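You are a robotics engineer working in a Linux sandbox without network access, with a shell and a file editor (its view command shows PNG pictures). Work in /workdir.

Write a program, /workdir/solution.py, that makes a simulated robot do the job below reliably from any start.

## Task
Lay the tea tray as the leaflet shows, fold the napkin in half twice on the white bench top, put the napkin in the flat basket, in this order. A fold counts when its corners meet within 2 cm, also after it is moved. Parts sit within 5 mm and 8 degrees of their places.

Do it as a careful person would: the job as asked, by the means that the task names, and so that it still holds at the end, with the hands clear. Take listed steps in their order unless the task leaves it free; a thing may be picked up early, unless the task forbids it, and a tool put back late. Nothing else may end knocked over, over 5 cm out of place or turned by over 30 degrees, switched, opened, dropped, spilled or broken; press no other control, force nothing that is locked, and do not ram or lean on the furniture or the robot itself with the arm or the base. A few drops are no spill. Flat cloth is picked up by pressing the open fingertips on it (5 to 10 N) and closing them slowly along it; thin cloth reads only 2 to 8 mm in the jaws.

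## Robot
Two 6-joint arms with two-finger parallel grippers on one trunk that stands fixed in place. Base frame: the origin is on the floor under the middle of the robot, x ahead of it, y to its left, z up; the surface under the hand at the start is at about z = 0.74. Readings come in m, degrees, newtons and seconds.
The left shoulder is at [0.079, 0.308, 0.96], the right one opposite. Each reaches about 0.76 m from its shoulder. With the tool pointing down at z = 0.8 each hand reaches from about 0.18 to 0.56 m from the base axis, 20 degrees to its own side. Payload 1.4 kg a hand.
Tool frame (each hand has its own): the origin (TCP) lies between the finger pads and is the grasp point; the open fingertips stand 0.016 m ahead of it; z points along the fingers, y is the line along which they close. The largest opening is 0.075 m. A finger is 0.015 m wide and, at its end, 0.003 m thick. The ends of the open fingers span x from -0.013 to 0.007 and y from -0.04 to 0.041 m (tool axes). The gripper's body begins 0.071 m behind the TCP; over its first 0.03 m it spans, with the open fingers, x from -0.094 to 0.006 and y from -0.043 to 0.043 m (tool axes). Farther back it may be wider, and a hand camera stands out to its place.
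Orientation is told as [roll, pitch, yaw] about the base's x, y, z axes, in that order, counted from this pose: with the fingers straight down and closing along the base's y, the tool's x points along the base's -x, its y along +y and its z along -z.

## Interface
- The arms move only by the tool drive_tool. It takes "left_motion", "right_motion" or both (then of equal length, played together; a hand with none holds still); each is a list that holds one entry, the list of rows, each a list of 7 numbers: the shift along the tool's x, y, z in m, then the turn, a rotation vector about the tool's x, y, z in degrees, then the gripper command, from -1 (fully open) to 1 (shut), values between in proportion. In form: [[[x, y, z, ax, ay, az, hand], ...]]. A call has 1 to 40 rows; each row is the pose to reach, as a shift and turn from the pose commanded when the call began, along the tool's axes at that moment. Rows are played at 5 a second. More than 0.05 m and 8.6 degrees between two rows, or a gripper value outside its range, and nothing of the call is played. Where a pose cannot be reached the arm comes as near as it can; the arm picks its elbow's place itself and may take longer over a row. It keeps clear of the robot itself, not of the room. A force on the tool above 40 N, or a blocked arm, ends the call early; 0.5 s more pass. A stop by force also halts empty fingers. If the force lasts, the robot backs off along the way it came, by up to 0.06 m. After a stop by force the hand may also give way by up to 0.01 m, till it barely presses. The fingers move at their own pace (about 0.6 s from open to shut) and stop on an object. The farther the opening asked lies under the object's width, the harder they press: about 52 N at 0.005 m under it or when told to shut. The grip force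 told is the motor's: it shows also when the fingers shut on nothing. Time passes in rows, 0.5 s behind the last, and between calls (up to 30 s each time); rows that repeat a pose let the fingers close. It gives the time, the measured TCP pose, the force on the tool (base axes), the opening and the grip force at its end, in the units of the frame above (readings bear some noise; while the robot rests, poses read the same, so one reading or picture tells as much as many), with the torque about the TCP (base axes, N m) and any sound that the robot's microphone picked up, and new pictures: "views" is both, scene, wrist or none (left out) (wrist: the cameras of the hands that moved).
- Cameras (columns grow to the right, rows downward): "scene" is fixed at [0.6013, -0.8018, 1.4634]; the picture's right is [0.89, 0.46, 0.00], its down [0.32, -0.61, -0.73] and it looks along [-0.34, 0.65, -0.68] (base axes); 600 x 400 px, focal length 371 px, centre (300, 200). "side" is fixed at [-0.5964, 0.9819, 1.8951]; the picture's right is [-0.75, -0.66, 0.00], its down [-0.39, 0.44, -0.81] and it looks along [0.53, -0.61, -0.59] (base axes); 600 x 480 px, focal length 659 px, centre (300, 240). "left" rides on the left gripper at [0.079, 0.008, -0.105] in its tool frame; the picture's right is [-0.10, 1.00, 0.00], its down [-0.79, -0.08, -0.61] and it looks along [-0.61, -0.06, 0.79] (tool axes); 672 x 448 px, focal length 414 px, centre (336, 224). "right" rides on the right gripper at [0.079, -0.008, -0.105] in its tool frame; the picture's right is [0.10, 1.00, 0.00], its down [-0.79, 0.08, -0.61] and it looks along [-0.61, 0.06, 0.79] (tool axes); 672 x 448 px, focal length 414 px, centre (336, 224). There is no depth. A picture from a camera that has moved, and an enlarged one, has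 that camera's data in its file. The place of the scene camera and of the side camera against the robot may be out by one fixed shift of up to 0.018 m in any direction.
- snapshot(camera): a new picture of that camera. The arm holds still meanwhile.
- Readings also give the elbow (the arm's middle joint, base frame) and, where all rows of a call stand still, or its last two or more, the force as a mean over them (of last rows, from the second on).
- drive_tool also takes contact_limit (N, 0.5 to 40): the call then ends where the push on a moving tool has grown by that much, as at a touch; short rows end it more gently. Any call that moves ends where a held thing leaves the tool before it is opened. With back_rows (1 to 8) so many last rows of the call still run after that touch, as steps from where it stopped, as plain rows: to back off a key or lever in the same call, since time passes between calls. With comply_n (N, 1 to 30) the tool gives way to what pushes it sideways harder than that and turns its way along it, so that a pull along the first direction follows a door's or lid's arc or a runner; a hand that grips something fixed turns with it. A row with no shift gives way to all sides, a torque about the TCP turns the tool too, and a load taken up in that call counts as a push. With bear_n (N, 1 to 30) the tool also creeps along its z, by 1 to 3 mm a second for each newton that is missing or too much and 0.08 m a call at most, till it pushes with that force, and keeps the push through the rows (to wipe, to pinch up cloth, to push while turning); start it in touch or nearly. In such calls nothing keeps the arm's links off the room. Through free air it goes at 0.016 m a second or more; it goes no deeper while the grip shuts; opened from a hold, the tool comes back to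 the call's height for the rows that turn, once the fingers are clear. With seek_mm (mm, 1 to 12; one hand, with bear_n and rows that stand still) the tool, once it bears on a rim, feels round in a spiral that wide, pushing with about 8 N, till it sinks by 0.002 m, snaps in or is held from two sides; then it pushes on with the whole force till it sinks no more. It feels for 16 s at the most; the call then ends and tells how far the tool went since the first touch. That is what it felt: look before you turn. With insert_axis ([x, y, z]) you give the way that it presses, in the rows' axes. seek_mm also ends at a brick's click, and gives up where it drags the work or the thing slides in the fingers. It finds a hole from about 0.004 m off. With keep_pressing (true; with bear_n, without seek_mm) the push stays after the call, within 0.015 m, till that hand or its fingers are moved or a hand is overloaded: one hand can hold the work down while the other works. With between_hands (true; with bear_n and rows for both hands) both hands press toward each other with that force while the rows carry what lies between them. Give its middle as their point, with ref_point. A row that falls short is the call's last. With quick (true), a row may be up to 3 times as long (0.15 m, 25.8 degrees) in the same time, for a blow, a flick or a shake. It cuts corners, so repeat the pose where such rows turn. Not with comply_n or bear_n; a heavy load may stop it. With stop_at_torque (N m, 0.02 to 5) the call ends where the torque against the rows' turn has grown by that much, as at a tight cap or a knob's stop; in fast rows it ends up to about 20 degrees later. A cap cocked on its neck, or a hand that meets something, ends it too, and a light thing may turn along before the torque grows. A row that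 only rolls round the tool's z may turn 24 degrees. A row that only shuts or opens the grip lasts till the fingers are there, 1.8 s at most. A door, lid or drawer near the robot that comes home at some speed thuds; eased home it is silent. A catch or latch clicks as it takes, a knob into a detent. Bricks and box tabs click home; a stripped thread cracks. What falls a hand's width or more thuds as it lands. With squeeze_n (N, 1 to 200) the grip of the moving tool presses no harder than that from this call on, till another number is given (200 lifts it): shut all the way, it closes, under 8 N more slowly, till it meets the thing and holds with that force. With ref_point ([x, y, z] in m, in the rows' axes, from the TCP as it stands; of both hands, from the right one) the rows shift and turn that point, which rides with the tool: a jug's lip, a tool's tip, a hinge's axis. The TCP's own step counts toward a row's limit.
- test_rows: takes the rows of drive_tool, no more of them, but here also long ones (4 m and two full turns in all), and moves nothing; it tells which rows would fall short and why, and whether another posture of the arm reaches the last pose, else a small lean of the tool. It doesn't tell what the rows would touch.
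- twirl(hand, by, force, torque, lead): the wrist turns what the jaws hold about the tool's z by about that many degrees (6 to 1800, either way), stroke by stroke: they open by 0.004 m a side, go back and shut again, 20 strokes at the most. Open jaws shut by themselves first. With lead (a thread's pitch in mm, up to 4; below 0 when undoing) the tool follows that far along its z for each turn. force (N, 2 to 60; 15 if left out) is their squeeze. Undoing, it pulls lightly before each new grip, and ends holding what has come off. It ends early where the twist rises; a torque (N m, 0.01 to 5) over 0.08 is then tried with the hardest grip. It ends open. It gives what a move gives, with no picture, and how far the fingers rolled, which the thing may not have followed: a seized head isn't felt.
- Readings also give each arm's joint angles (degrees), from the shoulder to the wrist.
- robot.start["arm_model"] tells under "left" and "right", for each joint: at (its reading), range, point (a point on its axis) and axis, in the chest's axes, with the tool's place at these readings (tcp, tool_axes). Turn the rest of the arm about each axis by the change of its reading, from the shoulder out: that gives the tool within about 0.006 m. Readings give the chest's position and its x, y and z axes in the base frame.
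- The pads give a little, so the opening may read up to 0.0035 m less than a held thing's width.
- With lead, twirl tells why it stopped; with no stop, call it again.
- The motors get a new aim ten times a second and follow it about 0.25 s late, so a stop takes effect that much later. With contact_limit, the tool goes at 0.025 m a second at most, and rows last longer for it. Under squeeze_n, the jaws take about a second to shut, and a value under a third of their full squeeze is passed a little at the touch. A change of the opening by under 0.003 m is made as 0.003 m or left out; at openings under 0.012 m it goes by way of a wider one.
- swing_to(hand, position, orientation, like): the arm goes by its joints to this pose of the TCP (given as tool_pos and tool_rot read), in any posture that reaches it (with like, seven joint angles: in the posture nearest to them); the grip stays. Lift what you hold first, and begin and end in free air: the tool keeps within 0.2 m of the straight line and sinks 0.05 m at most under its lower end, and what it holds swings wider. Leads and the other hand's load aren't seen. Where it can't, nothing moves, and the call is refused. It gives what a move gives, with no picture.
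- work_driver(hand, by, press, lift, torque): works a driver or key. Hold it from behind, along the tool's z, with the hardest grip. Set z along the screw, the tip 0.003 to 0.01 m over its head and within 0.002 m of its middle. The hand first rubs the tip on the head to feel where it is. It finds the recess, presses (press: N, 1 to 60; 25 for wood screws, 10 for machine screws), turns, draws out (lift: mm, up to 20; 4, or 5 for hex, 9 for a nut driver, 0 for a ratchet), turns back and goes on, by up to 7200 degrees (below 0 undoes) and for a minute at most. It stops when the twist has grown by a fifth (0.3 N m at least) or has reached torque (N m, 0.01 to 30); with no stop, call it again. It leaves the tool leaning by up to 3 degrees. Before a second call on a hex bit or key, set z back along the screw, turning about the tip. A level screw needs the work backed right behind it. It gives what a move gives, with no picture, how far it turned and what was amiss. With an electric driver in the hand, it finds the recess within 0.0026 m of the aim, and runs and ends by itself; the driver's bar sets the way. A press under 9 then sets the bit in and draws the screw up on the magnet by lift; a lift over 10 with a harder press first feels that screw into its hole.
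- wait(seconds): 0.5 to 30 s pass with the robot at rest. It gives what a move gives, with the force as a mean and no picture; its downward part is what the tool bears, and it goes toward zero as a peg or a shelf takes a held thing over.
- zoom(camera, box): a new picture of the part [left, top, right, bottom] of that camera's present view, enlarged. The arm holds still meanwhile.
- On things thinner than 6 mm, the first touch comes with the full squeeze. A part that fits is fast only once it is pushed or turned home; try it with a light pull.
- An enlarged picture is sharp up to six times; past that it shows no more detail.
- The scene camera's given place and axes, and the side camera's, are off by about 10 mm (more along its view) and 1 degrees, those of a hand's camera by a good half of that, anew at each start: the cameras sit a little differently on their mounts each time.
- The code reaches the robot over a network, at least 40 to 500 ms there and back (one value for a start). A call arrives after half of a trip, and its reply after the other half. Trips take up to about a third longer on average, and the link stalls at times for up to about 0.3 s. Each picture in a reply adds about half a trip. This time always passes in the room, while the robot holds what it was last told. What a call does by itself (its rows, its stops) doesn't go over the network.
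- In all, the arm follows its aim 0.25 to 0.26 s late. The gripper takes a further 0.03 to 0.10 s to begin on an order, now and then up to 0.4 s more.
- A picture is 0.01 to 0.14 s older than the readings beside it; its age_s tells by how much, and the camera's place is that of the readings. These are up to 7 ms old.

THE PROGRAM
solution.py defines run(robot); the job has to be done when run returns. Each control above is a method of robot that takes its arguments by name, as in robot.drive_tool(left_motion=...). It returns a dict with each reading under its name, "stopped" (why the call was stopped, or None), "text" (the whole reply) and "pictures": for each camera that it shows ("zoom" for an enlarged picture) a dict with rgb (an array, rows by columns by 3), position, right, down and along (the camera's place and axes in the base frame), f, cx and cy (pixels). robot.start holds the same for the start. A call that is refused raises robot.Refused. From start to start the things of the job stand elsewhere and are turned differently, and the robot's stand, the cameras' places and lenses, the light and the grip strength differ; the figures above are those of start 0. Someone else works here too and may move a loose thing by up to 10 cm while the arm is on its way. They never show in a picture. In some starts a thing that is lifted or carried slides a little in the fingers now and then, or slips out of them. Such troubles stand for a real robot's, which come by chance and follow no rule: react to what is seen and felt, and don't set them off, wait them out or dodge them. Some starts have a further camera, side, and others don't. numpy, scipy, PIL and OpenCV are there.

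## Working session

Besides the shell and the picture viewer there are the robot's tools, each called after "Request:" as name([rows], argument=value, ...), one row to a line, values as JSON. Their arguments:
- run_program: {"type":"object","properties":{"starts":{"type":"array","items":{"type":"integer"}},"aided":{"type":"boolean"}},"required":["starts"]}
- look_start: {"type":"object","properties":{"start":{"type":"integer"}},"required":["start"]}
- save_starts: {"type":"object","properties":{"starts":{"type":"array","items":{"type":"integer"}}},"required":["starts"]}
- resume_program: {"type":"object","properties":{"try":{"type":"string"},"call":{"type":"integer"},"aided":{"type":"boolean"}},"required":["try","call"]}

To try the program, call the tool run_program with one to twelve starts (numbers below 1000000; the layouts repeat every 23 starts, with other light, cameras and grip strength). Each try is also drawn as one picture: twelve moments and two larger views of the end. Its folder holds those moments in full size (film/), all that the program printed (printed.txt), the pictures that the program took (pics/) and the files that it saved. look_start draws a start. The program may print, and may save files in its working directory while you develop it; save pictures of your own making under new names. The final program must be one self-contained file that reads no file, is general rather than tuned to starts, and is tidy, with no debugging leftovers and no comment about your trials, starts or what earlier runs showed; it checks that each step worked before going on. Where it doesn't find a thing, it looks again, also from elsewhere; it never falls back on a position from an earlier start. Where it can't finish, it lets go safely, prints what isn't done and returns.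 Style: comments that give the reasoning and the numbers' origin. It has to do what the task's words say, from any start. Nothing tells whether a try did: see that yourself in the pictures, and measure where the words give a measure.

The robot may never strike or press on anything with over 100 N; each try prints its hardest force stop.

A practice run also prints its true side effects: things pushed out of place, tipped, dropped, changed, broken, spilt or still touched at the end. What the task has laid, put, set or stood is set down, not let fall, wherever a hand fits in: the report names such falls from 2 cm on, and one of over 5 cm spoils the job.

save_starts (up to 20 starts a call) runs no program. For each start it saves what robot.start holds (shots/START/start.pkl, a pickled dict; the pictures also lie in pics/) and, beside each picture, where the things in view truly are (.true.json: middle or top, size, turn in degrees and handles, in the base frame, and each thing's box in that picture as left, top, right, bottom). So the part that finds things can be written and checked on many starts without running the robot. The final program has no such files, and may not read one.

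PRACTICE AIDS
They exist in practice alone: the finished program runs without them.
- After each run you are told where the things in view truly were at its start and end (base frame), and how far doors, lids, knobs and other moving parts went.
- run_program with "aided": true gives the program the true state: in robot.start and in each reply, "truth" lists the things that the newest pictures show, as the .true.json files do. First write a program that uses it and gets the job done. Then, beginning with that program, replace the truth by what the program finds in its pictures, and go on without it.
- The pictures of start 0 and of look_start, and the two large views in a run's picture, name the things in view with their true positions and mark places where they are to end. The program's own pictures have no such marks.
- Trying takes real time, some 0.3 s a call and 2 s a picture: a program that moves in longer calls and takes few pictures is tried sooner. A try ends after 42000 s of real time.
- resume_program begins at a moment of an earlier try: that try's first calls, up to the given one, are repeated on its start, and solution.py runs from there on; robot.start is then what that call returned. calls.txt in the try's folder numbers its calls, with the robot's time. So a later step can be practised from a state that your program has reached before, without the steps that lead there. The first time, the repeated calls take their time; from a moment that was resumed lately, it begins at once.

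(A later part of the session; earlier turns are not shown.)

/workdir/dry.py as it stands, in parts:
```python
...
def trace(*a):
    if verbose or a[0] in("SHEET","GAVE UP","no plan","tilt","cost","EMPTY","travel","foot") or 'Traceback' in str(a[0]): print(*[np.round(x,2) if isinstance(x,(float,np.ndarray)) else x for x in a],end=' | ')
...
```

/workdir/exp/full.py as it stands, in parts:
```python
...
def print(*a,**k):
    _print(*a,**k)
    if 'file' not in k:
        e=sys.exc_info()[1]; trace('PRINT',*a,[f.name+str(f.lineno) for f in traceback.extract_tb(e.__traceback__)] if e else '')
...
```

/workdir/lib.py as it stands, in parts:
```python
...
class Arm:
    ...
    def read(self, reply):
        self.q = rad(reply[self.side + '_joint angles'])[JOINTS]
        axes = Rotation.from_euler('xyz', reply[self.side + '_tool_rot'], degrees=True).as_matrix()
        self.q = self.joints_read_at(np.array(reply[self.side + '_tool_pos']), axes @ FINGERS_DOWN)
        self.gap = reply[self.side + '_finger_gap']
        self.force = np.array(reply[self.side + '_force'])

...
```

```bash
cd /workdir && cat t148.py && cat exp/probe.py exp/full.py && grep -n "" runs/050_start210/trace.txt | head -70
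```

```text
from off import *
import sys
# t148.py RUN_start a b : calls
L=loadlog(sys.argv[1]); room=room_of(L); side=sys.argv[4] if len(sys.argv)>4 else 'right'; arm=getattr(room.body,side)
for e in L['log']:
    if 'state' in e: arm.shift=e['state']['shift'][side=='right']
    if int(sys.argv[2])<=e['n']<=int(sys.argv[3]):
        r=e['r']
        if 'clock' not in r: print(e['n'],e['call']); continue
        arm.read(r); p,A=arm.pose(); t=arm.tips(); low=min((t+s*arm.gap/2*A[:,1])[2] for s in(1,-1))
        print(e['n'],e['call'][:5],r['clock'],'tips',((t-BENCH*UP)*1e3).round(),'low %.1f'%((low-BENCH)*1e3),'gap %.1f'%(arm.gap*1e3),'F',r[side+'_force'],'elbow %.0f'%np.degrees(arm.elbow(arm.q)),np.degrees(arm.q).round().astype(int),r['stopped'] or '',[l for l in r['text'].split('\n') if 'reach' in l or 'sound' in l])
print([t['corners'] for e in L['log'] if e['n']==int(sys.argv[2]) for t in e['last']['truth'] if t['name']=='napkin'])
ROOM=[None]; ORDER=[2,1,0,3]
SHOTS={'fin':(40,90,40),'apex':(90,70,60),'low':(75,70,20),'gripped':(100,70,10),'entry':(0,200,10),'in':(0,0,20)}
def fmt(L): return [str(l.round().astype(int).tolist()).replace(' ','') for l in np.atleast_2d(L)]
def picture(tag,at,arm=None):
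    robot=LOG[0]; robot.tag=tag
    if arm: robot.snapshot(camera=arm.side)
    else: shot(robot,at,55)
    robot.tag=''
def probe(label,sheet,value=None,idx=None):
    robot=LOG[0]; C=nap(robot); gaps=['%.1f'%(a.gap*1e3) for a in ROOM[0].body.arms]
    if label in SHOTS and PICS[0]: picture(label,sheet.at(*SHOTS[label]))
    if C is None: trace(label,'no truth',*gaps); return value
    C=C[ORDER]; L=sheet.local(C)
    if idx is not None:
        true=C[idx:idx+2].mean(0); miss=value-true
        if idx==0: miss[2]=0
        trace(label,*fmt(L),'seen',*fmt(sheet.local(value)),'off %d'%(np.linalg.norm(miss)*1e3)); return value if np.linalg.norm(miss)<TRUST[0] else (true if idx else at_height(true,BENCH))
    if label=='corners':
        T=L[:,:2]; far=T[(T@[-1,1]).argmax()]; trace(label,*fmt(L-L.mean(0)),'at',*fmt(L.mean(0)),'MAX %d'%(cdist(C,C).max()*1e3),*gaps,'seen',*fmt(value),'true',*fmt(T[3]-far),'far',*fmt(far)); return
    if label in('down','low','packet','gripped','entry','in','done','basket'):
        trace(label,*fmt(L-L.mean(0)),'at',*fmt(L.mean(0)),'MAX %d'%(cdist(C,C).max()*1e3),*gaps,'' if value is None else round(value))
    else: trace(label,*fmt(L),*gaps,'' if value is None else round(value))
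PICS=[True]; TRUST=[.012]
def guarded(body):
    def run(robot):
        robot,room,n=setup(robot); ROOM[0]=room
        try: body(robot,room,n)
        except Trouble as e:
            import traceback; trace('GAVE UP',e,[f.name+str(f.lineno) for f in traceback.extract_tb(e.__traceback__)])
        except Exception:
            import traceback; trace(traceback.format_exc()); print('CRASH')
        finally: save_room(robot,room)
    return run
def devs(name,plan):
    trace('PLAN',name,round(plan.cost,1))
PROBE=[None]

import os,traceback
_run,_Room,_lay,_survey,_fold,_away=run,Room,lay_tray,survey,fold_napkin,put_napkin_away
class Room(_Room):
    def __init__(s,b): _Room.__init__(s,b); ROOM[0]=s
def _timed(name,f):
    def g(room):
        LOG[0].tag=name; trace('=====',name,'clock',round(LOG[0].last['clock']),'real',round(time.time()-T0)); f(room)
    return g
survey,lay_tray,fold_napkin,put_napkin_away=[_timed(n,f) for n,f in(('survey',_survey),('tray',_lay),('fold',_fold),('away',_away))]
_print=print
def print(*a,**k):
    _print(*a,**k)
    if 'file' not in k:
        e=sys.exc_info()[1]; trace('PRINT',*a,[f.name+str(f.lineno) for f in traceback.extract_tb(e.__traceback__)] if e else '')
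def run(robot):
    global T0
    T0=time.time(); robot=LOG[0]=Logged(robot); TRUST[0]=1e9; PICS[0]=False
    try: _run(robot); probe('basket',basket_sheet(ROOM[0])) if ROOM[0].basket else 0
    except Exception: trace(traceback.format_exc()); _print('CRASH')
    finally: trace('===== end','clock',round(robot.last['clock']),'real',round(time.time()-T0)); save_room(robot,ROOM[0])
1:2 VARIANT 8 7 3
2:9 CLOTH [0.308,0.313] [0.376,-0.049,0.74] -2 1.0
3:9 flat [152,159,1] [149,-145,1] [-154,-147,2] [-150,156,1] 75.0 75.0 126
4:9 SHEET [0.26,-0.015,0.74] 40 38.2
5:21 slow 2.2 2.0
6:23 pinched [149,138,1] [148,-119,1] [-155,-125,2] [-152,128,1] 2.2 1.8 
7:28 laid [311,157,2] [308,156,1] [4,158,1] [9,154,2] 2.2 1.9 
8:41 CLOTH [0.154,0.311] [0.424,-0.082,0.74] 38 0.97
9:41 SHEET [0.3,-0.028,0.74] 32 6.9
10:41 strip [303,162,2] [299,161,1] [-4,152,1] [1,148,2] 74.9 75.0 
11:49 slow 0.0
12:62 CLOTH [0.155,0.303] [0.422,-0.084,0.74] 39 0.97
13:62 SHEET [0.3,-0.028,0.74] 32 7.0
14:62 strip [303,161,2] [300,159,1] [-2,159,1] [1,153,2] 74.9 75.0 
15:74 slow 0.0
16:87 CLOTH [0.155,0.304] [0.418,-0.084,0.74] 41 1.0
17:87 slide [303,160,2] [300,159,1] [-3,161,1] [1,153,2] 74.9 74.6 
18:87 SHEET [0.28,0.039,0.74] 40 5.4
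19:99 slid [311,148,2] [307,147,1] [6,152,1] [9,144,2] 0.0 0.0 
20:106 CLOTH [0.155,0.305] [0.439,-0.027,0.74] 40 1.0
21:106 SHEET [0.3,-0.028,0.74] 32 6.9
22:106 strip [306,157,2] [303,157,1] [1,159,1] [4,151,2] 75.0 74.8 
23:118 slow 9.4
24:119 slow 9.4
25:120 slow 9.4
26:121 slow 9.4
27:124 fin [291,150,2] [293,150,1] [5,168,39] [26,137,63] 75.0 2.0 
28:131 corner [291,150,2] [293,150,1] [5,167,39] [27,138,63] seen [2,166,33] off 26
29:135 slow 1.8
30:137 hang [58,24,1] [60,129,35] [13,150,317] [77,2,202] 1.7 2.0 
31:139 over [-55,33,1] [-55,133,37] [-98,150,318] [-33,5,203] 1.7 2.2 
32:140 drawn [25,27,1] [13,170,1] [107,152,211] [156,3,87] 1.7 2.2 
33:141 apex [32,33,1] [10,170,1] [137,155,157] [183,21,32] 1.7 2.2 
34:143 lower [31,34,1] [11,170,1] [59,153,99] [137,-29,24] seen [12,164,0] off 62
35:144 down [-15,-60,-14] [-35,77,-14] [-29,76,14] [79,-93,15] at [45,93,15] MAX 207 1.7 2.0 
36:147 low [-15,-55,-12] [-31,80,-12] [-31,70,7] [77,-96,17] at [46,89,13] MAX 208 1.7 20.0 
37:155 CLOTH [0.198,0.171] [0.367,-0.049,0.74] 14 1.0
38:155 GAVE UP the napkin does not lie in the shape that this step needs ['run3041', 'run3062', 'fold_napkin2927', 'work_napkin2911']
```

```bash
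cd /workdir && cat src/70_tray.py
```

```text
# ---------------------------------------------------------------- laying the tray

# Where a part belongs: on a ring of the tray, or at `offset` from the foot of its `host`, the teapot.
# `turned` parts must also face the way the tray does. It waits `hover` above that and is let go at `drop`.
Seat = namedtuple('Seat', 'ring turned host offset hover drop', defaults=(0, False, None, 0, 0.028, 0.0))
TEAPOT_SEAT = Seat(0, turned=True)
Hold = namedtuple('Hold', 'cost axes')
Hop = namedtuple('Hop', 'cost arm pick_axes spot put_axes')

YAWS = rad(np.arange(0, 360, 15))
TILTS = (0, 8, 16, 24, 32, 40, 46, 52, 58, 64)
# Seen at a slant, an error in height shows as one in place; so a part is seated by a steep hand.
STEEP_TILTS = TILTS[:4]
HOVER = 0.065
CARRY_STEP = 0.022
# How far a part may sit off in the fingers (ahead, sideways, up): the jaws centre it, but it can swing between them.
IN_HAND = np.array([0.004, 0.001, 0.004, 0.02, 0.06, 0.05])


def seat_pose(room, part, seat):
    """The part as it is to stand in the end."""
    place = seat.host.place + seat.offset if seat.host else room.tray.ring(seat.ring)
    return Part(part.kind, place, room.tray.axes if seat.turned else about_z(part.yaw))


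def grip_place(part, axes):
    return part.at(part.kind.grip.height * UP) - part.kind.grip.ahead * axes[:, 2]


def open_for(part, margin=0.012):
    return min(FULL_GAP, part.kind.grip.width + 2 * margin)


def holds(room, arm, part, pose, tilts, gap, near=(), rise=0.0):
    """The ways in which an arm can hold a part at a pose and `rise` above it, by tilt and yaw in the part's frame."""
    kept = room.parts
    room.parts = room.others(part) + [pose]
    clearance = room.gauge(arm, [pose, *near], alone=True)
    room.parts = kept
    found = {}
    for tilt, (index, yaw) in product(tilts, enumerate(YAWS)):
        axes = hand_axes(pose.yaw + yaw, rad(tilt))
        place = grip_place(pose, axes)
        there = arm.solve(place, axes)
        before = None if there is None else arm.solve(place - HOVER * axes[:, 2], axes, there)
        if before is None or rise and arm.solve(place + rise * UP, axes, there) is None:
            continue
        space = min(clearance(q, gap) for q in (there, (there + before) / 2, before))
        if space > 0.003:
            slack = min(np.minimum(q - arm.low, arm.high - q).min() for q in (there, before))
            found[tilt, index] = Hold(tilt / 30 + 150 * max(0, 0.016 - space) + 8 * max(0, 0.25 - slack)
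                                      + 2 * max(0, EASY_ELBOW - arm.elbow(there)) + 0.15 * abs(there[5]), axes)
    return found


def best_hop(room, arm, part, picks, spot, tilts, turned, near=()):
    """The best way to take the part to a spot with one of these holds, or None."""
    puts = holds(room, arm, part, spot, sorted({tilt for tilt, _ in picks} & set(tilts)), open_for(part, 0.005), near, 0.05)
    hops = [Hop(pick.cost + put.cost + 0.1 * abs(turn_of(put.axes @ pick.axes.T)[2]), arm, pick.axes, spot, put.axes)
            for (tilt, yaw), pick in picks.items() for (put_tilt, put_yaw), put in puts.items()
            if tilt == put_tilt and (yaw == put_yaw or not turned)]
    return min(hops, key=lambda hop: hop.cost, default=None)


def free_spots(room, part, arm):
    """Places on the bench where a part can wait for the left hand, the handiest first."""
    spots = np.insert(grid_over([0.29, -0.16], [0.54, 0.6], 0.03).reshape(-1, 2), 2, BENCH, axis=1)
    space = np.min([np.linalg.norm((spots - other.place)[:, :2], axis=1) - other.kind.shape.radius
                    for other in room.others(part)]
                   + [(abs(thing.local(spots)[:, :2]) - half).max(axis=1)
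                      for thing, half in ((room.tray, TRAY_HALF), (room.basket, BASKET_HALF))], axis=0) - part.kind.shape.radius
    carry = np.linalg.norm(spots - part.place, axis=1)
    reach = np.array([[one.bearing(spot)[1] for one in (room.body.left, arm)] for spot in spots])
    cost = carry + 6 * np.maximum(reach - [0.42, 0.52], 0).sum(axis=1) + 10 * np.maximum(0.08 - space, 0)
    return [spots[i] for i in np.argsort(cost) if space[i] > 0.03 and carry[i] > 0.05]


def plan_hop(room, part, seat):
    """The next move of a part (None if there is none), and whether it ends in the seat or only on the way there."""
    if off_tray(room, part.place):
        part.place = at_height(part.place, BENCH)
    # At the low knob of the lid, a greater tilt than 46 degrees brings the hand's camera down to the bench.
    tilts = [tilt for tilt in TILTS if tilt <= 46 or part.kind is not LID]
    picks = {arm: holds(room, arm, part, part, tilts, open_for(part), hosts(room, seat)) for arm in room.body.arms}
    goal = seat_pose(room, part, seat)
    hops = [best_hop(room, arm, part, picks[arm], goal, STEEP_TILTS, seat.turned, hosts(room, seat)) for arm in picks]
    hops = [hop for hop in hops if hop]
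    if hops and min(hop.cost for hop in hops) < 4.5:
        return min(hops, key=lambda hop: hop.cost), True
    for arm in sorted(picks, key=lambda arm: min((hold.cost for hold in picks[arm].values()), default=np.inf)):
        for place in free_spots(room, part, arm)[:24:4] if picks[arm] else ():
            hop = best_hop(room, arm, part, picks[arm], Part(part.kind, place, about_z(part.yaw)), TILTS, False)
            if hop:
                return hop, False
    return (hops[0], True) if hops else (None, False)


def hosts(room, seat):
    """The parts that something in this seat rests on."""
    return [part for part in room.parts if seat.host and part.kind in (TEAPOT, STRAINER)
            and apart(part.place, seat.host.place) < 0.01]


def glide(room, arm, place, axes, step=0.015, **options):
    """Move the hand in a straight line."""
    track = straight(arm, arm.goal, place, axes)
    if track is None:
        raise Trouble(f'the {arm.side} arm does not reach that far')
    room.follow(arm, track, step, **options)


def set_jaws(room, arm, gap, **options):
    room.body.play({arm: [arm.goal] * 2}, {arm: gap}, **options)


def as_seen(room, part):
    """What shows of a part, and the parts that may hide it: on the teapot just its top, which nothing hides."""
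    if part.place[2] < TRAY_FLOOR + 0.015:
        return part, room.others(part)
    return Part(FLANGE if part.kind is STRAINER else part.kind, part.place, part.axes), []


def look_at(room, view, part, shift, height):
    """Correct a standing part's place by a fresh picture; False if it is not about there."""
    shown, others = as_seen(room, part)
    seen = shown.fitted(view, standing(part.kind, shift, height), others, reach=shift)
    if seen.score < 0.7:
        found = search_parts(part.kind, view, part.place - 0.045, part.place + 0.045, part.place[2], others)
        seen = max(found + [seen], key=lambda one: one.score)
    trace('look', part.kind.name, round(seen.score, 2), ((seen.place - part.place) * 1e3).round(1))
    # Seen from low down, the lid's dome mirrors the bench, and half of its outline is lost.
    if seen.score < (0.3 if part.kind is LID else 0.5):
        return False
    if part.kind is TIN:
        seen.axes = part.axes
        room.label_known &= apart(seen.place, part.place) < 0.012
        room.note_label(seen, view, others)
    part.become(seen)
    return True


def find_again(room, part):
    """Look for a part: where it should be, then round that place, then all over the bench and the tray."""
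    room.unknown = 0.08
    try:
        near = looks_at(room, part.middle, (0, 45, -45), 5, 0.3)
        views = list(islice(near, 1))
        if views and look_at(room, views[0], part, 0.012, 0.004):
            return
        room.label_known &= part.kind is not TIN
        levels = (*WORK_AREA, BENCH), (room.tray.place - 0.16, room.tray.place + 0.16, TRAY_FLOOR)
        for looks in (None, OVERVIEW[:4], OVERVIEW[4:]):
            views += looks_everywhere(room, looks) if looks else near
            found = [one for level in levels for one in agreed_parts(part.kind, views, *level, room.others(part))]
            if found and max(one.score for one in found) > 0.55:
                part.become(max(found, key=lambda one: one.score))
                return
    finally:
        room.unknown = 0.0
    raise Trouble(f'the {part.kind.name} is not to be seen')


def find_label(room, tin):
    """Look at the tin from its sides till an edge of the label is seen."""
    if not room.label_known:
        for view in looks_at(room, tin.middle, (60, -60, 0, 100, -100), 20, 0.24):
            seek_label(room, tin, view)
            if room.label_known:
                break


def pick_up(room, part, hop):
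    """Take a part and lift it a little; False if it turns out to stand elsewhere."""
    arm, axes, gap, planned = hop.arm, hop.pick_axes, open_for(part), part.place
    room.park(room.body.other(arm))
    hover = arm.solve(grip_place(part, axes) - HOVER * axes[:, 2], axes)
    if hover is None or not room.go(arm, hover, gap, [part]):
        raise Trouble(f'no clear way to the {part.kind.name}')
    if not look_at(room, room.body.look(arm), part, 0.012, 0.004):
        raise Trouble(f'the {part.kind.name} is not where it was')
    if apart(part.place, planned) > 0.025:
        return False
    glide(room, arm, grip_place(part, axes) - 0.035 * axes[:, 2], axes)
    room.body.settle([arm], 0.0015, 2)
    planned = part.place
    if not look_at(room, room.body.look(arm), part, 0.006, 0.003) or apart(part.place, planned) > 0.01:
        raise Trouble(f'the {part.kind.name} is not where it was')
    glide(room, arm, grip_place(part, axes), axes, 0.006)
    room.body.settle([arm], 0.001, 3)
    set_jaws(room, arm, 0.0, squeeze_n=part.kind.grip.squeeze)
    place, axes = arm.pose()
    trace('grip', part.kind.name, arm.gap, ((place - grip_place(part, axes)) * 1e3).round(1))
    # The jaws have drawn the part to their middle.
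    part.place = part.place + axes[:, 1] * (axes[:, 1] @ (place - grip_place(part, axes)))
    arm.load, arm.held = part, ((part.place - place) @ axes, axes.T @ part.axes)
    arm.way_back = hop._replace(spot=copy(part), put_axes=hop.pick_axes)
    check_grip(arm)
    room.follow(arm, lifted(arm, arm.goal, place[2] + Seat().hover), 0.012)
    # Unless the command makes up for it, the load drags the hand down by as much as half of that height.
    room.body.settle([arm], 0.003, 3)
    return True


def check_grip(arm):
    """The pads give by up to 3.5 mm, so the opening reads that much under the width."""
    if not -0.007 < arm.gap - arm.load.kind.grip.width < 0.003:
        raise Trouble(f'the {arm.load.kind.name} is not in the fingers')


def carried(arm, q=None):
    place, axes = arm.pose(q)
    return Part(arm.load.kind, place + axes @ arm.held[0], axes @ arm.held[1])


def look_at_load(room, arm):
    """Measure how the part sits in the fingers, as it may have slid or swung; gives the picture."""
    check_grip(arm)
    view, expected, (place, axes) = room.body.look(arm), carried(arm), arm.pose()
    leeway = IN_HAND * [1, 1, 1, 1, 1, 1 if expected.kind is TEAPOT else 0.02]
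    frame = about_z(heading(axes[:, 1]) - np.pi / 2)

    def fitted(swing, slide):
        swung = turn(rad(swing) * frame[:, 1])
        guess = Part(expected.kind, place + swung @ (expected.place + slide * UP - place), swung @ expected.axes)
        return guess.fitted(view, leeway, reach=0.005, frame=frame)
    # From above, a leaning part looks much like an upright one; so another guess must fit clearly better.
    seen = fitted(0, 0)
    for poor, swings, slides in ((0.7, [0], (-0.008, 0.008, -0.016)), (0.48, (25, -25, 50, -50), (0, -0.012))):
        if seen.score < poor:
            other = max((fitted(*guess) for guess in product(swings, slides)), key=lambda one: one.score)
            seen = other if other.score > seen.score + 0.15 else seen
    trace('load', round(seen.score, 2), ((seen.place - expected.place) * 1e3).round(1),
          np.degrees(turn_of(seen.axes @ expected.axes.T)).round(1))
    if seen.score > 0.45:
        if seen.kind is TIN:
            room.note_label(seen, view)
        place, axes = arm.pose(view.q)
        arm.held = (seen.place - place) @ axes, axes.T @ seen.axes
    arm.load.become(carried(arm))
    return view


def hand_for(arm, place, axes, yaw=None):
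    """The tool pose, near these axes, that has the held part upright at a place (and facing `yaw`)."""
    axes = arm.upright(axes)
    if yaw is not None:
        axes = about_z(wrapped(yaw - heading(axes @ arm.held[1][:, 0]))) @ axes
    return place - axes @ arm.held[0], axes


def check_swing(arm, axes):
    """The room round a planned hold allows the hand to make up for about 12 degrees."""
    if np.linalg.norm(turn_of(arm.upright(axes) @ axes.T)) > rad(12):
        raise Trouble(f'the {arm.load.kind.name} has swung in the fingers')


def seat_in(room, view, part, seat):
    """Where this picture shows the seat, which takes the arm's remaining error out; None if it does not tell."""
    if seat.host:
        covers = [Part(FLANGE, other.place) for other in hosts(room, seat) if other.kind is STRAINER and other is not part]
        seen = seat.host.fitted(view, standing(TEAPOT, 0.005, 0.0015), [part, *covers], reach=0.005)
        trace('host', round(seen.score, 2), ((seen.place - seat.host.place) * 1e3).round(1))
        return seen.place + seat.offset if seen.score > 0.3 else None
    for shown in (view.without(room.parts, 1), view):
        with suppress(Trouble):
            seen = room.tray.sight(shown, np.array([0.005, 0.005, 0.0015, 0.005, 0.005, 0.008])).seen
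            place = view.place + view.axes @ seen.axes.T @ (room.tray.local(room.tray.ring(seat.ring)) - seen.place)
            trace('ring', ((place - room.tray.ring(seat.ring)) * 1e3).round(1), '' if shown is not view else 'bare')
            return place
    trace('ring unseen')
    return None


def put_down(room, part, hop, seat, wary=False):
    """Carry the held part low over the bench to a spot, or to its seat, and set it down there.

    If `wary`, it gives up on a seat that does not show within the arm's own error, 7 mm, of where it should be.
    """
    arm, place, axes = hop.arm, hop.spot.place, hop.put_axes
    yaw = hop.spot.yaw if seat and seat.turned else None
    hover, drop = (seat.hover, seat.drop) if seat else (Seat().hover, 0.0)
    look_at_load(room, arm)
    check_swing(arm, axes)
    goal = arm.solve(*hand_for(arm, place + hover * UP, axes, yaw))
    track = None if goal is None else room.route(arm, goal, arm.gap)
    if not track:
        raise Trouble(f'no clear way for the {part.kind.name}')
    room.follow(arm, track, CARRY_STEP)
    # Over a seat the hand looks, comes nearer, and looks again.
    for height in (hover - 0.007 if seat.host else 0.010,) * 2 if seat else (0.010,):
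        view = look_at_load(room, arm)
        check_swing(arm, axes)
        seen = seat and seat_in(room, view, part, seat)
        place = place if seen is None else seen
        glide(room, arm, *hand_for(arm, place + height * UP, axes, yaw))
        room.body.settle([arm], 0.0008, 3)
    if seat and (wary or seat.host) and place is hop.spot.place or wary and apart(place, hop.spot.place) > 0.007:
        raise Trouble(f'the place of the {part.kind.name} is not where it was')
    trace('before', ((carried(arm).place - place) * 1e3).round(1))
    # The joints' friction leads the hand astray on the way down, so it is set right once more just short of the end.
    glide(room, arm, *hand_for(arm, place + (drop + 0.004) * UP, axes, yaw), 0.005)
    room.body.settle([arm], 0.0008, 2)
    glide(room, arm, *hand_for(arm, place + drop * UP, axes, yaw), 0.004)
    trace('down', ((carried(arm).place - place) * 1e3).round(1), arm.force)
    release(room, arm, hop.spot.place[2])


def release(room, arm, level):
    """Open the fingers a little and draw them off the part, which then stands on that level."""
    part, (place, axes) = arm.load, arm.pose(arm.goal)
    part.become(Part(part.kind, at_height(carried(arm).place, level), about_z(carried(arm).yaw)))
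    set_jaws(room, arm, open_for(part, 0.005))
    arm.load = None
    glide(room, arm, place - HOVER * axes[:, 2], axes)


def sits_right(room, part, seat, views, share):
    """Whether the first of these pictures that shows part and seat has it within a share of the task's tolerance."""
    for view in views:
        goal = seat_in(room, view, part, seat)
        if goal is not None:
            break
    else:
        raise Trouble(f'the place of the {part.kind.name} is not to be seen')
    shown, others = as_seen(room, part)
    lean = 0.04 if seat.host else 1e-3
    seen = Part(shown.kind, goal, part.axes).fitted(
        view, np.array([0.005, 0.005, 0.001, lean, lean, 0.1 if part.kind is TEAPOT else 1e-3]), others, reach=0.005)
    if seen.score < 0.4:
        trace('CHECK', part.kind.name, round(seen.score, 2))
        raise Trouble(f'the {part.kind.name} is not in its place')
    part.become(Part(part.kind, seat_pose(room, part, seat).place + seen.place - goal, about_z(seen.yaw)))
    if part.kind is TIN:
        room.label_known = False
        seek_label(room, part, view)
        find_label(room, part)
    off, lean = apart(seen.place, goal), np.degrees(np.arccos(min(1.0, seen.axes[2, 2])))
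    askew = abs(np.degrees(wrapped(part.yaw - room.tray.yaw))) * seat.turned
    trace('CHECK', part.kind.name, round(seen.score, 2), ((seen.place - goal) * 1e3).round(1), round(lean, 1), round(askew, 1))
    # The task allows 5 mm and 8 degrees. The teapot's neck centres what lies level in it.
    return max(off / 0.005, lean / 8, askew / 8) < (0.9 if seat.host else share)


def way_down(room, arm):
    """A hop that stands the load upright, however it now sits in the fingers: where it came from, or else on a free spot."""
    back, clearance = arm.way_back, room.gauge(arm, alone=True)
    for place, yaw in product([back.spot.place] + free_spots(room, arm.load, arm)[:24:4], sorted(wrapped(YAWS), key=abs)):
        tool_place, axes = hand_for(arm, place, about_z(yaw) @ back.put_axes)
        postures = [arm.solve(tool_place + by, axes) for by in (0, Seat().hover * UP, -HOVER * axes[:, 2])]
        if all(q is not None for q in postures) and clearance(postures[0], open_for(arm.load, 0.005)) > 0.002:
            return back._replace(spot=Part(arm.load.kind, place), put_axes=axes)
    raise Trouble(f'there is no place to stand the {arm.load.kind.name} on')


def put_back(room, arm):
    """Stand a held part somewhere safe or, failing that, set it down where it is."""
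    try:
        check_grip(arm)
        put_down(room, arm.load, way_down(room, arm), None)
    except Trouble:
        if arm.load:
            foot, (place, axes) = carried(arm).place, arm.pose()
            level = TRAY_FLOOR if (abs(room.tray.local(foot)[:2]) < TRAY_HALF).all() else BENCH
            with suppress(Trouble):
                if arm.gap > 0.5 * arm.load.kind.grip.width:
                    glide(room, arm, place - (foot[2] - level) * UP, axes, 0.005, contact_limit=18)
            release(room, arm, level)


def back_off(room):
    """After trouble: set down what is still held, and draw both hands up."""
    for arm in room.body.arms:
        room.body.renew_aim(arm)
        if arm.load:
            put_back(room, arm)
        room.follow(arm, lifted(arm, arm.goal, BENCH + 0.13), 0.02)


def draw_near(room, part):
    """Hook the shut fingers over the lid's knob and draw it toward the robot.

    With its camera to one side the hand can lean farther, and so reach farther, than it can for a grip.
    """
    arm = min(room.body.arms, key=lambda arm: arm.bearing(part.place)[1])
    way, clearance = arm.bearing(part.place)[0], room.gauge(arm, [part], alone=True, touching=True)
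    # With the fingertips here, the lower finger's back rests on the knob's far edge, 10 mm from its end.
    hook = 0.017 * flat(way) + 0.025 * UP
    for lean, spin in product((58, 62, 66, 70), (90, -90)) if part.kind is LID else ():
        pinch = Pinch(arm, part.place + hook, way, rad(lean), 0.0, rad(spin))
        q = pinch.posture()
        if q is not None and arm.elbow(q) > TIGHT_ELBOW and clearance(q, 0.0) > 0.002:
            break
    else:
        raise Trouble(f'no hand can get hold of the {part.kind.name}')
    room.park(room.body.other(arm))
    hover(room, pinch.backed(0.06), 0.04)
    room.body.settle([arm], 0.002, 2)
    if not look_at(room, room.body.look(arm), part, 0.012, 0.004):
        raise Trouble('the lid is not where it was')
    pinch = pinch._replace(tips=part.place + hook)
    change_jaws(room, [pinch.backed(0.04).shifted(0.012 * UP)], 0.0)
    move(room, [raised([pinch], 0.012)], 0.008)
    room.body.settle([arm], 0.0015, 3)
    move(room, [[pinch]], 0.004)
    move(room, [[pinch]], rows=5, pushes={arm: np.linspace(0.5, 2.5, 5)})
    trace('hook', lean, (arm.tips() - pinch.tips) * 1e3, arm.force, np.degrees(arm.q[2]))
    move(room, [[pinch.shifted(-0.06 * flat(way))]], 0.005, pushes={arm: 2.5})
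    trace('drawn', (arm.tips() - arm.pinch.tips) * 1e3, arm.force)
    move(room, [[arm.pinch]], rows=5, pushes={arm: np.linspace(2, 0, 5)})
    move(room, [raised([arm.pinch], 0.03)], 0.008)
    part.place = part.place - 0.055 * flat(way)


def check_teapot(room, seat):
    """See that the teapot, which is to take a part, is still in its own seat, or bring it back with what it holds."""
    inside = [part for part in hosts(room, seat) if part is not seat.host]
    room.parts = [part for part in room.parts if part not in inside]
    try:
        find_again(room, seat.host)
        if apart(seat.host.place, room.tray.ring(TEAPOT_SEAT.ring)) > 0.008:
            bring(room, seat.host, TEAPOT_SEAT)
    finally:
        for part in inside:
            part.place = at_height(seat.host.place, part.place[2])
        room.parts += inside


def bring(room, part, seat):
    """Move a part to its seat, hop by hop, till a picture shows it sitting right."""
    seatings, troubles, lost, views = 0, 0, False, []
    for _ in range(14):
        try:
            if lost:
                back_off(room)
                was_moved(room, room.tray)
                find_again(room, part)
                if seat.host and part.place[2] < TRAY_RIM:
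                    check_teapot(room, seat)
            lost = False
            if views or np.linalg.norm(part.place - seat_pose(room, part, seat).place) < 0.012:
                seatings += 1
                views = chain(views, looks_at(room, part.middle, (0, 50, -50), 0, 0.24))
                if sits_right(room, part, seat, views, min(0.55 + 0.12 * seatings, 0.9)):
                    return
            if part.kind is TIN:
                find_label(room, part)
            hop, final = plan_hop(room, part, seat)
            if not hop:
                draw_near(room, part)
                lost = True
                continue
            trace('HOP', part.kind.name, hop.arm.side, final, round(hop.cost, 1), hop.spot.place.round(3),
                  [(int(np.degrees(heading(a[:, 1]))) - 90, int(np.degrees(np.arccos(-a[2, 2])) + .5)) for a in (hop.pick_axes, hop.put_axes)])
            views = []
            if pick_up(room, part, hop):
                # The seat may have been moved, unless the tray has just been looked at after trouble.
                put_down(room, part, hop, seat if final else None, final and not troubles)
                views = [room.body.look(hop.arm)] if final else []
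        except Trouble as trouble:
            print(f'Trying again: {trouble}.')
            troubles, lost, views = troubles + 1, True, []
            if troubles > 5:
                break
    raise Trouble(f'the {part.kind.name} could not be put in its place')


def lay_tray(room):
    """The leaflet's steps: teapot, strainer, lid, tin, and the three cups."""
    teapot, tin, *cups, lid, strainer = room.parts
    bring(room, teapot, TEAPOT_SEAT)
    # The flange (35 mm up) rests on the neck (66 mm); the fingertips reach 8 mm below it.
    bring(room, strainer, Seat(host=teapot, offset=0.031 * UP, hover=0.046, drop=0.009))
    # The lid's rim (6 mm up) rests on the flange's top (36.5 mm).
    bring(room, lid, Seat(host=teapot, offset=strainer.place - teapot.place + 0.0305 * UP, hover=0.02))
    bring(room, tin, Seat(1, turned=True))
    # From the left to the right, so that no cup has to be carried over another.
    cups.sort(key=lambda cup: -cup.place[1])
    for cup, ring in zip(cups, sorted((2, 3, 4), key=lambda ring: -room.tray.ring(ring)[1])):
        bring(room, cup, Seat(ring))
```

```bash
cd /workdir && python3 t148.py 050_start210 41 49; echo; python3 t148.py 050_start210 66 75; ls runs/050_start210; head -5 runs/050_start210/calls.txt; cat exp/devlog.py
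```

```text
41 snapshot
42 drive 114.7 tips [271. -25.  47.] low 40.5 gap 40.0 F [-1.4, -5.0, 1.7] elbow 113 [ 65  32 113  32 111 -41]  []
43 snapshot
44 drive 116.7 tips [271. -26.  17.] low 10.2 gap 40.0 F [-0.1, -1.0, 1.4] elbow 114 [ 65  36 114  27 111 -41]  []
45 drive 117.6 tips [270. -25.  15.] low 8.6 gap 40.0 F [1.5, 1.8, 1.1] elbow 114 [ 65  36 114  26 111 -41]  []
46 drive 119.4 tips [271. -25.  10.] low 3.5 gap 40.0 F [-2.1, -0.4, 10.1] elbow 115 [ 65  37 115  25 112 -41]  []
47 drive 122.1 tips [290. -20.  12.] low 4.6 gap 40.0 F [-1.1, 0.0, 1.9] elbow 111 [ 63  39 111  25 112 -43]  []
48 drive 124.3 tips [290. -20.   6.] low 4.3 gap 11.8 F [-1.4, -0.9, 4.1] elbow 111 [ 63  40 111  24 112 -43]  []
49 drive 130.0 tips [291. -20.   5.] low 5.3 gap 0.0 F [-0.3, -1.0, 2.6] elbow 111 [ 63  40 111  24 112 -43]  []
[[[0.385, 0.083, 0.741], [0.278, -0.02, 0.751], [0.464, -0.251, 0.741], [0.58, -0.154, 0.742]]]

66 drive 164.9 tips [270. -31.  14.] low 7.6 gap 40.0 F [-0.4, -2.3, 1.4] elbow 117 [ 65  35 117  25 111 -43]  []
67 drive 165.8 tips [271. -31.  16.] low 8.8 gap 40.0 F [0.8, -0.2, -0.9] elbow 117 [ 65  35 117  25 112 -43]  []
68 drive 167.6 tips [271. -31.   7.] low 0.1 gap 40.0 F [-0.8, -0.8, 5.3] elbow 117 [ 65  36 117  23 112 -43]  []
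69 drive 168.9 tips [272. -30.   9.] low 2.3 gap 40.0 F [0.5, 1.1, -0.4] elbow 117 [ 65  36 117  23 112 -43]  []
70 drive 169.8 tips [270. -33.  10.] low 3.7 gap 40.0 F [0.7, 3.7, -2.7] elbow 117 [ 65  36 117  24 111 -43]  []
71 drive 170.7 tips [271. -31.  11.] low 4.1 gap 40.0 F [-0.2, 0.3, -0.5] elbow 117 [ 65  35 117  24 111 -43]  []
72 drive 171.6 tips [271. -31.  11.] low 3.7 gap 40.0 F [0.6, 1.2, -1.0] elbow 117 [ 65  35 117  24 111 -43]  []
73 drive 173.4 tips [292. -22.   4.] low 2.0 gap 12.0 F [-2.3, -2.8, 2.0] elbow 113 [ 62  39 113  23 111 -45]  []
74 drive 174.7 tips [292. -21.   2.] low 2.1 gap 0.0 F [-0.7, -2.7, 1.3] elbow 113 [ 63  39 113  22 111 -45]  []
75 drive 176.0 tips [292. -21.   2.] low 2.2 gap 0.0 F [-1.6, -2.6, 1.4] elbow 113 [ 62  39 113  22 111 -45]  []
[[[0.386, 0.083, 0.741], [0.279, -0.023, 0.741], [0.464, -0.251, 0.741], [0.58, -0.153, 0.742]]]
calls.txt
film
film.png
log.pkl
pics
printed.txt
solution.py
trace.txt
1 0.9 s swing_to
2 1.8 s swing_to
3 4.6 s drive_tool
4 6.8 s drive_tool
5 7.0 s snapshot
import pickle, time
class Logged:
    """dev only: records every call"""
    def __init__(s,robot):
        s.__dict__.update(r=robot,start=robot.start,Refused=robot.Refused,log=[],tag='',last=robot.start,truth={})
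    def __getattr__(s,n):
        f=getattr(s.r,n)
        def call(**k):
            r=f(**k)
            if 'clock' in r: s.last=r
            rec={a:b for a,b in r.items() if a!='pictures'}
            rec['pictures']={c:dict({a:b for a,b in p.items() if a!='rgb'},png=cv2.imencode('.png',np.asarray(p['rgb']))[1]) for c,p in r.get('pictures',{}).items()}
            s.log.append(dict(n=len(s.log)+1,call=n,args=k,tag=s.tag,r=rec))
            room=globals().get('ROOM',[None])[0]
            if room and n=='snapshot': s.log[-1]['state']=dict(parts=[(p.kind.name,p.place,p.axes) for p in room.parts],shift=[a.shift for a in room.body.arms],white=[a.white for a in room.body.arms],marks=[t and (*t.place[:2],t.yaw) for t in (room.tray,room.basket)])
            return r
        return call
    def extra(s): return [l for l in s.last['text'].split('\n') if not l.startswith(('left_','right_','chest','clock','left joints','right joints'))]
    def save(s,**k): pickle.dump(dict(start=s.start,log=s.log,**k),open('log.pkl','wb'))
LOG=[None]
def trace(*a):
    r=LOG[0]; print(len(r.log) if r else '',*[np.array2string(x,precision=3,suppress_small=True,separator=',').replace(' ','') if isinstance(x,np.ndarray) else x for x in a],file=TRACE)
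    if r and a[0] in('HOP',): r.tag=a[1]
import sys,io
TRACE=open('trace.txt','w',buffering=1)

def save_room(robot,room):
    robot.save(cal={a.side:(a.offset,a.shift,a.mount,a.mount_axes) for a in room.body.arms},marks=[t and (*t.place[:2],t.yaw) for t in (room.tray,room.basket)])
```

```bash
cd /workdir && cat t147.py; python3 t147.py 050_start210 2 43 64 
```

```text
from off import *
import sys
# t147.py RUN_start calls... : raw pictures
L=loadlog(sys.argv[1]); ims=[];lab=[]
for e in L['log']:
    if str(e['n']) in sys.argv[3:] and e['r'].get('pictures'):
        im=pic(e)['rgb'][::-1,::-1]; ims.append((255*(np.clip(im/np.percentile(im,97),0,1))**.7).astype(np.uint8)); lab.append(e['n'])
sheet(ims,int(sys.argv[2]),'v/a.png',lab)
```

```bash
cd /workdir && sed -n 40,75p runs/050_start210/calls.txt | tr '\n' ';'; cat off.py
```

```text
40 98.8 s drive_tool;41 99.0 s snapshot;42 114.7 s drive_tool;43 115.0 s snapshot;44 116.7 s drive_tool;45 117.6 s drive_tool;46 119.4 s drive_tool;47 122.1 s drive_tool;48 124.3 s drive_tool;49 130.0 s drive_tool;50 131.3 s drive_tool;51 132.3 s swing_to;52 133.8 s drive_tool;53 134.7 s swing_to;54 135.7 s drive_tool;55 136.6 s swing_to;56 138.7 s drive_tool;57 142.2 s drive_tool;58 142.4 s snapshot;59 145.3 s drive_tool;60 145.5 s snapshot;61 149.1 s drive_tool;62 149.3 s snapshot;63 162.0 s drive_tool;64 162.3 s snapshot;65 164.0 s drive_tool;66 164.9 s drive_tool;67 165.8 s drive_tool;68 167.6 s drive_tool;69 168.9 s drive_tool;70 169.8 s drive_tool;71 170.7 s drive_tool;72 171.6 s drive_tool;73 173.4 s drive_tool;74 174.7 s drive_tool;75 176.0 s drive_tool;# offline: rooms and views from logs
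import lib, numpy as np, cv2, glob
from lib import *
from dev_util import loadlog, pic, sheet
lib.trace=lambda *a:None
ORDER=[2,1,0,3]
def room_of(L):
    B=Body(type('R',(),{'start':L['start']})); room=Room(B)
    for a in B.arms: a.offset,a.shift,a.mount,a.mount_axes=L['cal'][a.side]
    room.tray,room.basket=Tray(*L['marks'][0]),Basket(*L['marks'][1]); room.unknown=0
    return room
def view_of(room,e):
    c=next(iter(e['r']['pictures'])); a=getattr(room.body,c); a.read(e['last'])
    st=e.get('state')
    if st:
        for arm,s,w in zip(room.body.arms,st['shift'],st['white']): arm.shift,arm.white=s,w
        room.tray,room.basket=Tray(*st['marks'][0]),Basket(*st['marks'][1])
    return View(pic(e),a)
def corners(e):
    for r in (e['r'],e['last']):
        for t in r.get('truth',[]):
            if t['name']=='napkin': return np.array(t['own_corners'])[ORDER]
def rect(view,frame,z,half=110,step=.4):
    u,v=np.meshgrid(np.arange(-half,half,step),np.arange(half,-half,-step))
    P=frame.at(u[...,None],v[...,None],z); return sample(view.colour.astype(np.float32),view.pixels(P))
def show(im): return np.ascontiguousarray((255*np.clip(im,0,1)**.6).astype(np.uint8))
```

View /workdir/v/a.png

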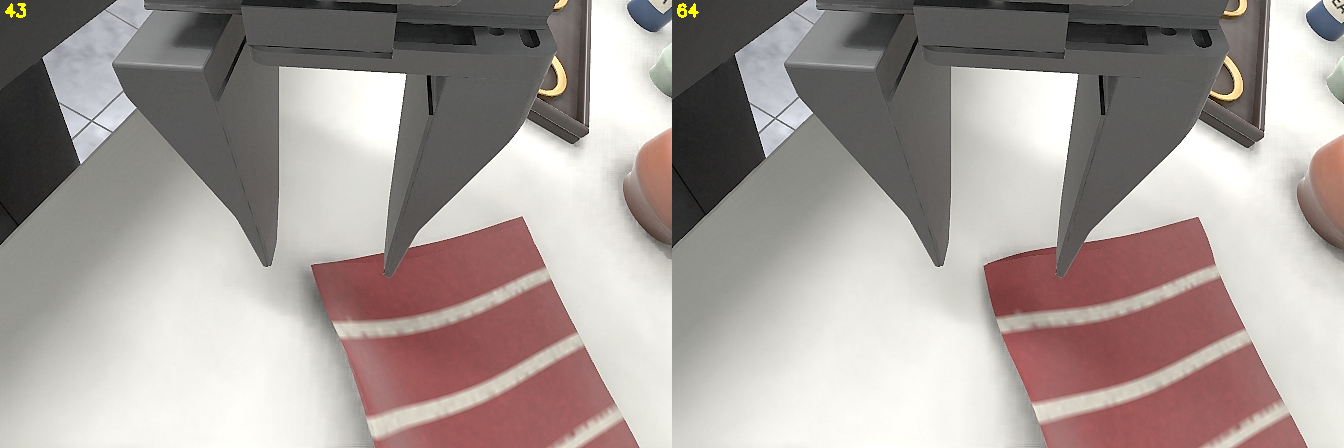

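```bash
cd /workdir && cat > t149.py <<'E'
import sys,glob,re
for run in sys.argv[1:]:
    for d in sorted(glob.glob(f'runs/{run}_start*')):
        try: T=open(d+'/trace.txt').read().split('\n')
        except: continue
        out=[]; last=None
        for i,l in enumerate(T):
            w=l.split()
            if len(w)>1 and w[1]=='CLOTH': last=l
            if len(w)>1 and w[1]=='strip':
                s=[];fin=''
                for m in T[i+1:]:
                    x=m.split()
                    if len(x)>1 and x[1]=='slow': s.append(x[2])
                    else:
                        if len(x)>1 and x[1]=='fin': fin=' '.join(x[4:])
                        break
                out.append(f"[{last.split()[3]} {last.split()[4]} L3{w[4]} L4{w[5]} {'/'.join(s)} {fin}]")
        print(d[5:],*out)
E
python3 t149.py 046 047 048 049 050 | cut -c1-330
```

```text
046_start209 [[0.437,0.015,0.74] 21 L3[-4,145,1] L4[-1,143,2]  ]
046_start210 [[0.426,-0.081,0.74] 39 L3[-4,150,1] L4[1,146,2]  ]
046_start211 [[0.441,-0.093,0.74] 37 L3[-4,153,1] L4[26,153,1]  ] [[0.443,-0.094,0.74] 38 L3[-6,152,1] L4[24,152,1]  ] [[0.439,-0.094,0.74] 38 L3[-8,153,1] L4[21,153,1]  ] [[0.438,-0.096,0.74] 40 L3[-6,153,1] L4[24,153,1]  ]
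046_start212 [[0.421,-0.071,0.74] 15 L3[-3,149,1] L4[1,145,2]  ]
046_start230 [[0.401,-0.173,0.74] 9 L3[-5,154,1] L4[-2,147,2]  ]
046_start232 [[0.438,0.013,0.74] 21 L3[-5,148,1] L4[0,145,2]  ]
046_start235 [[0.403,-0.065,0.74] 8 L3[-2,150,1] L4[2,145,2]  ]
046_start239 [[0.402,-0.151,0.74] 7 L3[-1,150,1] L4[3,145,2]  ]
046_start242 [[0.403,-0.077,0.74] 7 L3[-1,148,1] L4[3,145,2]  ]
046_start245 [[0.472,0.002,0.74] 30 L3[-3,149,1] L4[3,146,2]  ]
046_start247 [[0.404,-0.172,0.74] 7 L3[-4,151,1] L4[-1,144,2]  ]
046_start250 [[0.419,-0.152,0.74] 14 L3[-7,147,1] L4[-2,145,2]  ]
047_start211 [[0.465,-0.102,0.74] 7 L3[-6,148,1] L4[-2,144,2]  ]
047_start236 [[0.442,0.083,0.74] 28 L3[-4,140,1] L4[0,139,2]  ]
047_start239 [[0.489,-0.152,0.74] 25 L3[-3,150,1] L4[1,145,2]  ]
047_start245 [[0.493,-0.024,0.74] 38 L3[1,149,1] L4[5,144,2]  ]
047_start247 [[0.402,-0.178,0.74] 7 L3[-6,151,1] L4[-2,147,2]  ]
047_start248 [[0.544,-0.139,0.74] 31 L3[-5,148,1] L4[0,143,2]  ]
047_start251 [[0.507,-0.043,0.74] 25 L3[-5,144,1] L4[0,142,2]  ]
047_start252 [[0.422,-0.104,0.74] 15 L3[-5,152,1] L4[-1,148,2]  ]
047_start254 [[0.403,-0.063,0.74] 8 L3[0,151,1] L4[3,148,2]  ]
047_start256 [[0.492,-0.03,0.74] 22 L3[-5,143,1] L4[0,141,2]  ]
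047_start261 [[0.46,-0.144,0.74] 22 L3[-4,154,1] L4[0,146,2]  ]
047_start263 [[0.422,-0.084,0.74] 23 L3[-3,147,1] L4[1,144,2]  ]
048_start209 [[0.421,0.016,0.74] 15 L3[-2,147,1] L4[1,145,2]  ]
048_start210 [[0.426,-0.081,0.74] 38 L3[-3,149,1] L4[2,146,2]  ]
048_start211 [[0.473,-0.034,0.74] 40 L3[0,145,1] L4[4,142,2]  ]
048_start212 [[0.402,-0.07,0.74] 15 L3[-2,149,1] L4[2,145,2]  ]
048_start230 [[0.402,-0.174,0.74] 9 L3[-4,155,1] L4[-2,148,2]  ]
048_start232 [[0.424,0.016,0.74] 15 L3[-4,148,1] L4[-1,144,2]  ]
048_start235 [[0.401,-0.073,0.74] 14 L3[-2,148,1] L4[1,144,2]  ]
048_start239 [[0.4,-0.15,0.74] 7 L3[-3,150,1] L4[2,146,2]  ]
048_start242 [[0.405,-0.079,0.74] 9 L3[1,150,1] L4[5,145,2]  ]
048_start245 [[0.479,-0.012,0.74] 24 L3[-1,150,1] L4[3,145,2]  ]
048_start247 [[0.403,-0.173,0.74] 7 L3[-4,152,1] L4[0,145,2]  ]
048_start250 [[0.421,-0.152,0.74] 14 L3[-6,148,1] L4[-3,146,2]  ]
049_start209 [[0.42,0.015,0.74] 14 L3[-3,148,1] L4[0,144,2]  ]
049_start210 [[0.425,-0.081,0.74] 38 L3[-6,149,1] L4[1,146,2]  ]
049_start211 [[0.474,-0.048,0.74] 39 L3[-1,144,1] L4[4,140,2]  ]
049_start212 [[0.401,-0.067,0.74] 15 L3[-4,149,1] L4[2,146,2]  ]
049_start230 [[0.402,-0.175,0.74] 8 L3[-5,154,1] L4[-3,147,2]  ]
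049_start232 [[0.421,0.014,0.74] 14 L3[-5,147,1] L4[-1,144,2]  ]
049_start235 [[0.4,-0.069,0.74] 14 L3[-4,149,1] L4[1,145,2]  ]
049_start239 [[0.402,-0.151,0.74] 7 L3[-1,151,1] L4[2,144,2]  ]
049_start242 [[0.404,-0.078,0.74] 8 L3[-1,149,1] L4[4,145,2]  ]
049_start245 [[0.477,-0.013,0.74] 23 L3[-1,148,1] L4[4,145,2]  ]
049_start247 [[0.403,-0.171,0.74] 7 L3[-4,152,1] L4[-1,145,2]  ]
049_start250 [[0.419,-0.152,0.74] 14 L3[-6,149,1] L4[-1,146,2]  ]
050_start209 [[0.421,0.017,0.74] 15 L3[-4,145,1] L4[0,143,2] 2.0 [5,156,34] [12,149,38] 74.8 2.0]
050_start210 [[0.424,-0.082,0.74] 38 L3[-4,152,1] L4[1,148,2] 0.0 ] [[0.422,-0.084,0.74] 39 L3[-2,159,1] L4[1,153,2] 0.0 ] [[0.439,-0.027,0.74] 40 L3[1,159,1] L4[4,151,2] 9.4/9.4/9.4/9.4 [5,168,39] [26,137,63] 75.0 2.0]
050_start211 [[0.431,-0.094,0.74] 37 L3[-3,143,1] L4[12,145,2] 2.2 [16,174,82] [28,151,87] 75.0 1.9] [[0.463,-0.047,0.74] 45 L3[-10,140,1] L4[0,109,2] 0.0 ] [[0.461,-0.05,0.74] 46 L3[-13,141,1] L4[-3,111,2] 0.0 ] [[0.461,-0.05,0.74] 46 L3[-13,146,1] L4[-5,116,2] 0.0 ]
050_start212 [[0.404,-0.065,0.74] 8 L3[-1,150,1] L4[2,146,2] 1.9 [5,159,37] [12,151,42] 74.9 1.9]
050_start230 [[0.4,-0.168,0.74] 9 L3[-9,134,1] L4[7,147,1] 2.1 [-2,145,32] [9,144,23] 74.7 2.0]
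050_start232 [[0.42,0.017,0.74] 13 L3[-5,145,1] L4[0,144,2] 2.0 [6,158,37] [13,150,40] 74.9 2.0]
050_start235 [[0.404,-0.064,0.74] 8 L3[-2,150,1] L4[1,145,2] 1.9 [7,165,44] [15,158,48] 75.1 1.9]
050_start239 [[0.402,-0.152,0.74] 7 L3[-2,150,1] L4[3,145,2] 2.0 [4,161,39] [13,153,43] 74.8 2.0]
050_start242 [[0.405,-0.077,0.74] 7 L3[0,149,1] L4[3,145,2] 2.0 [8,167,44] [16,159,48] 74.9 1.9]
050_start245 [[0.477,-0.013,0.74] 23 L3[-1,149,1] L4[4,146,2] 2.0 [6,162,38] [14,155,40] 75.1 2.0]
050_start247 [[0.403,-0.172,0.74] 7 L3[-4,151,1] L4[-2,145,2] 2.2 [1,161,40] [9,154,44] 74.9 1.8]
050_start250 [[0.421,-0.151,0.74] 13 L3[-8,148,1] L4[-2,146,2] 2.0 [-2,153,31] [6,147,34] 74.8 1.9]
```

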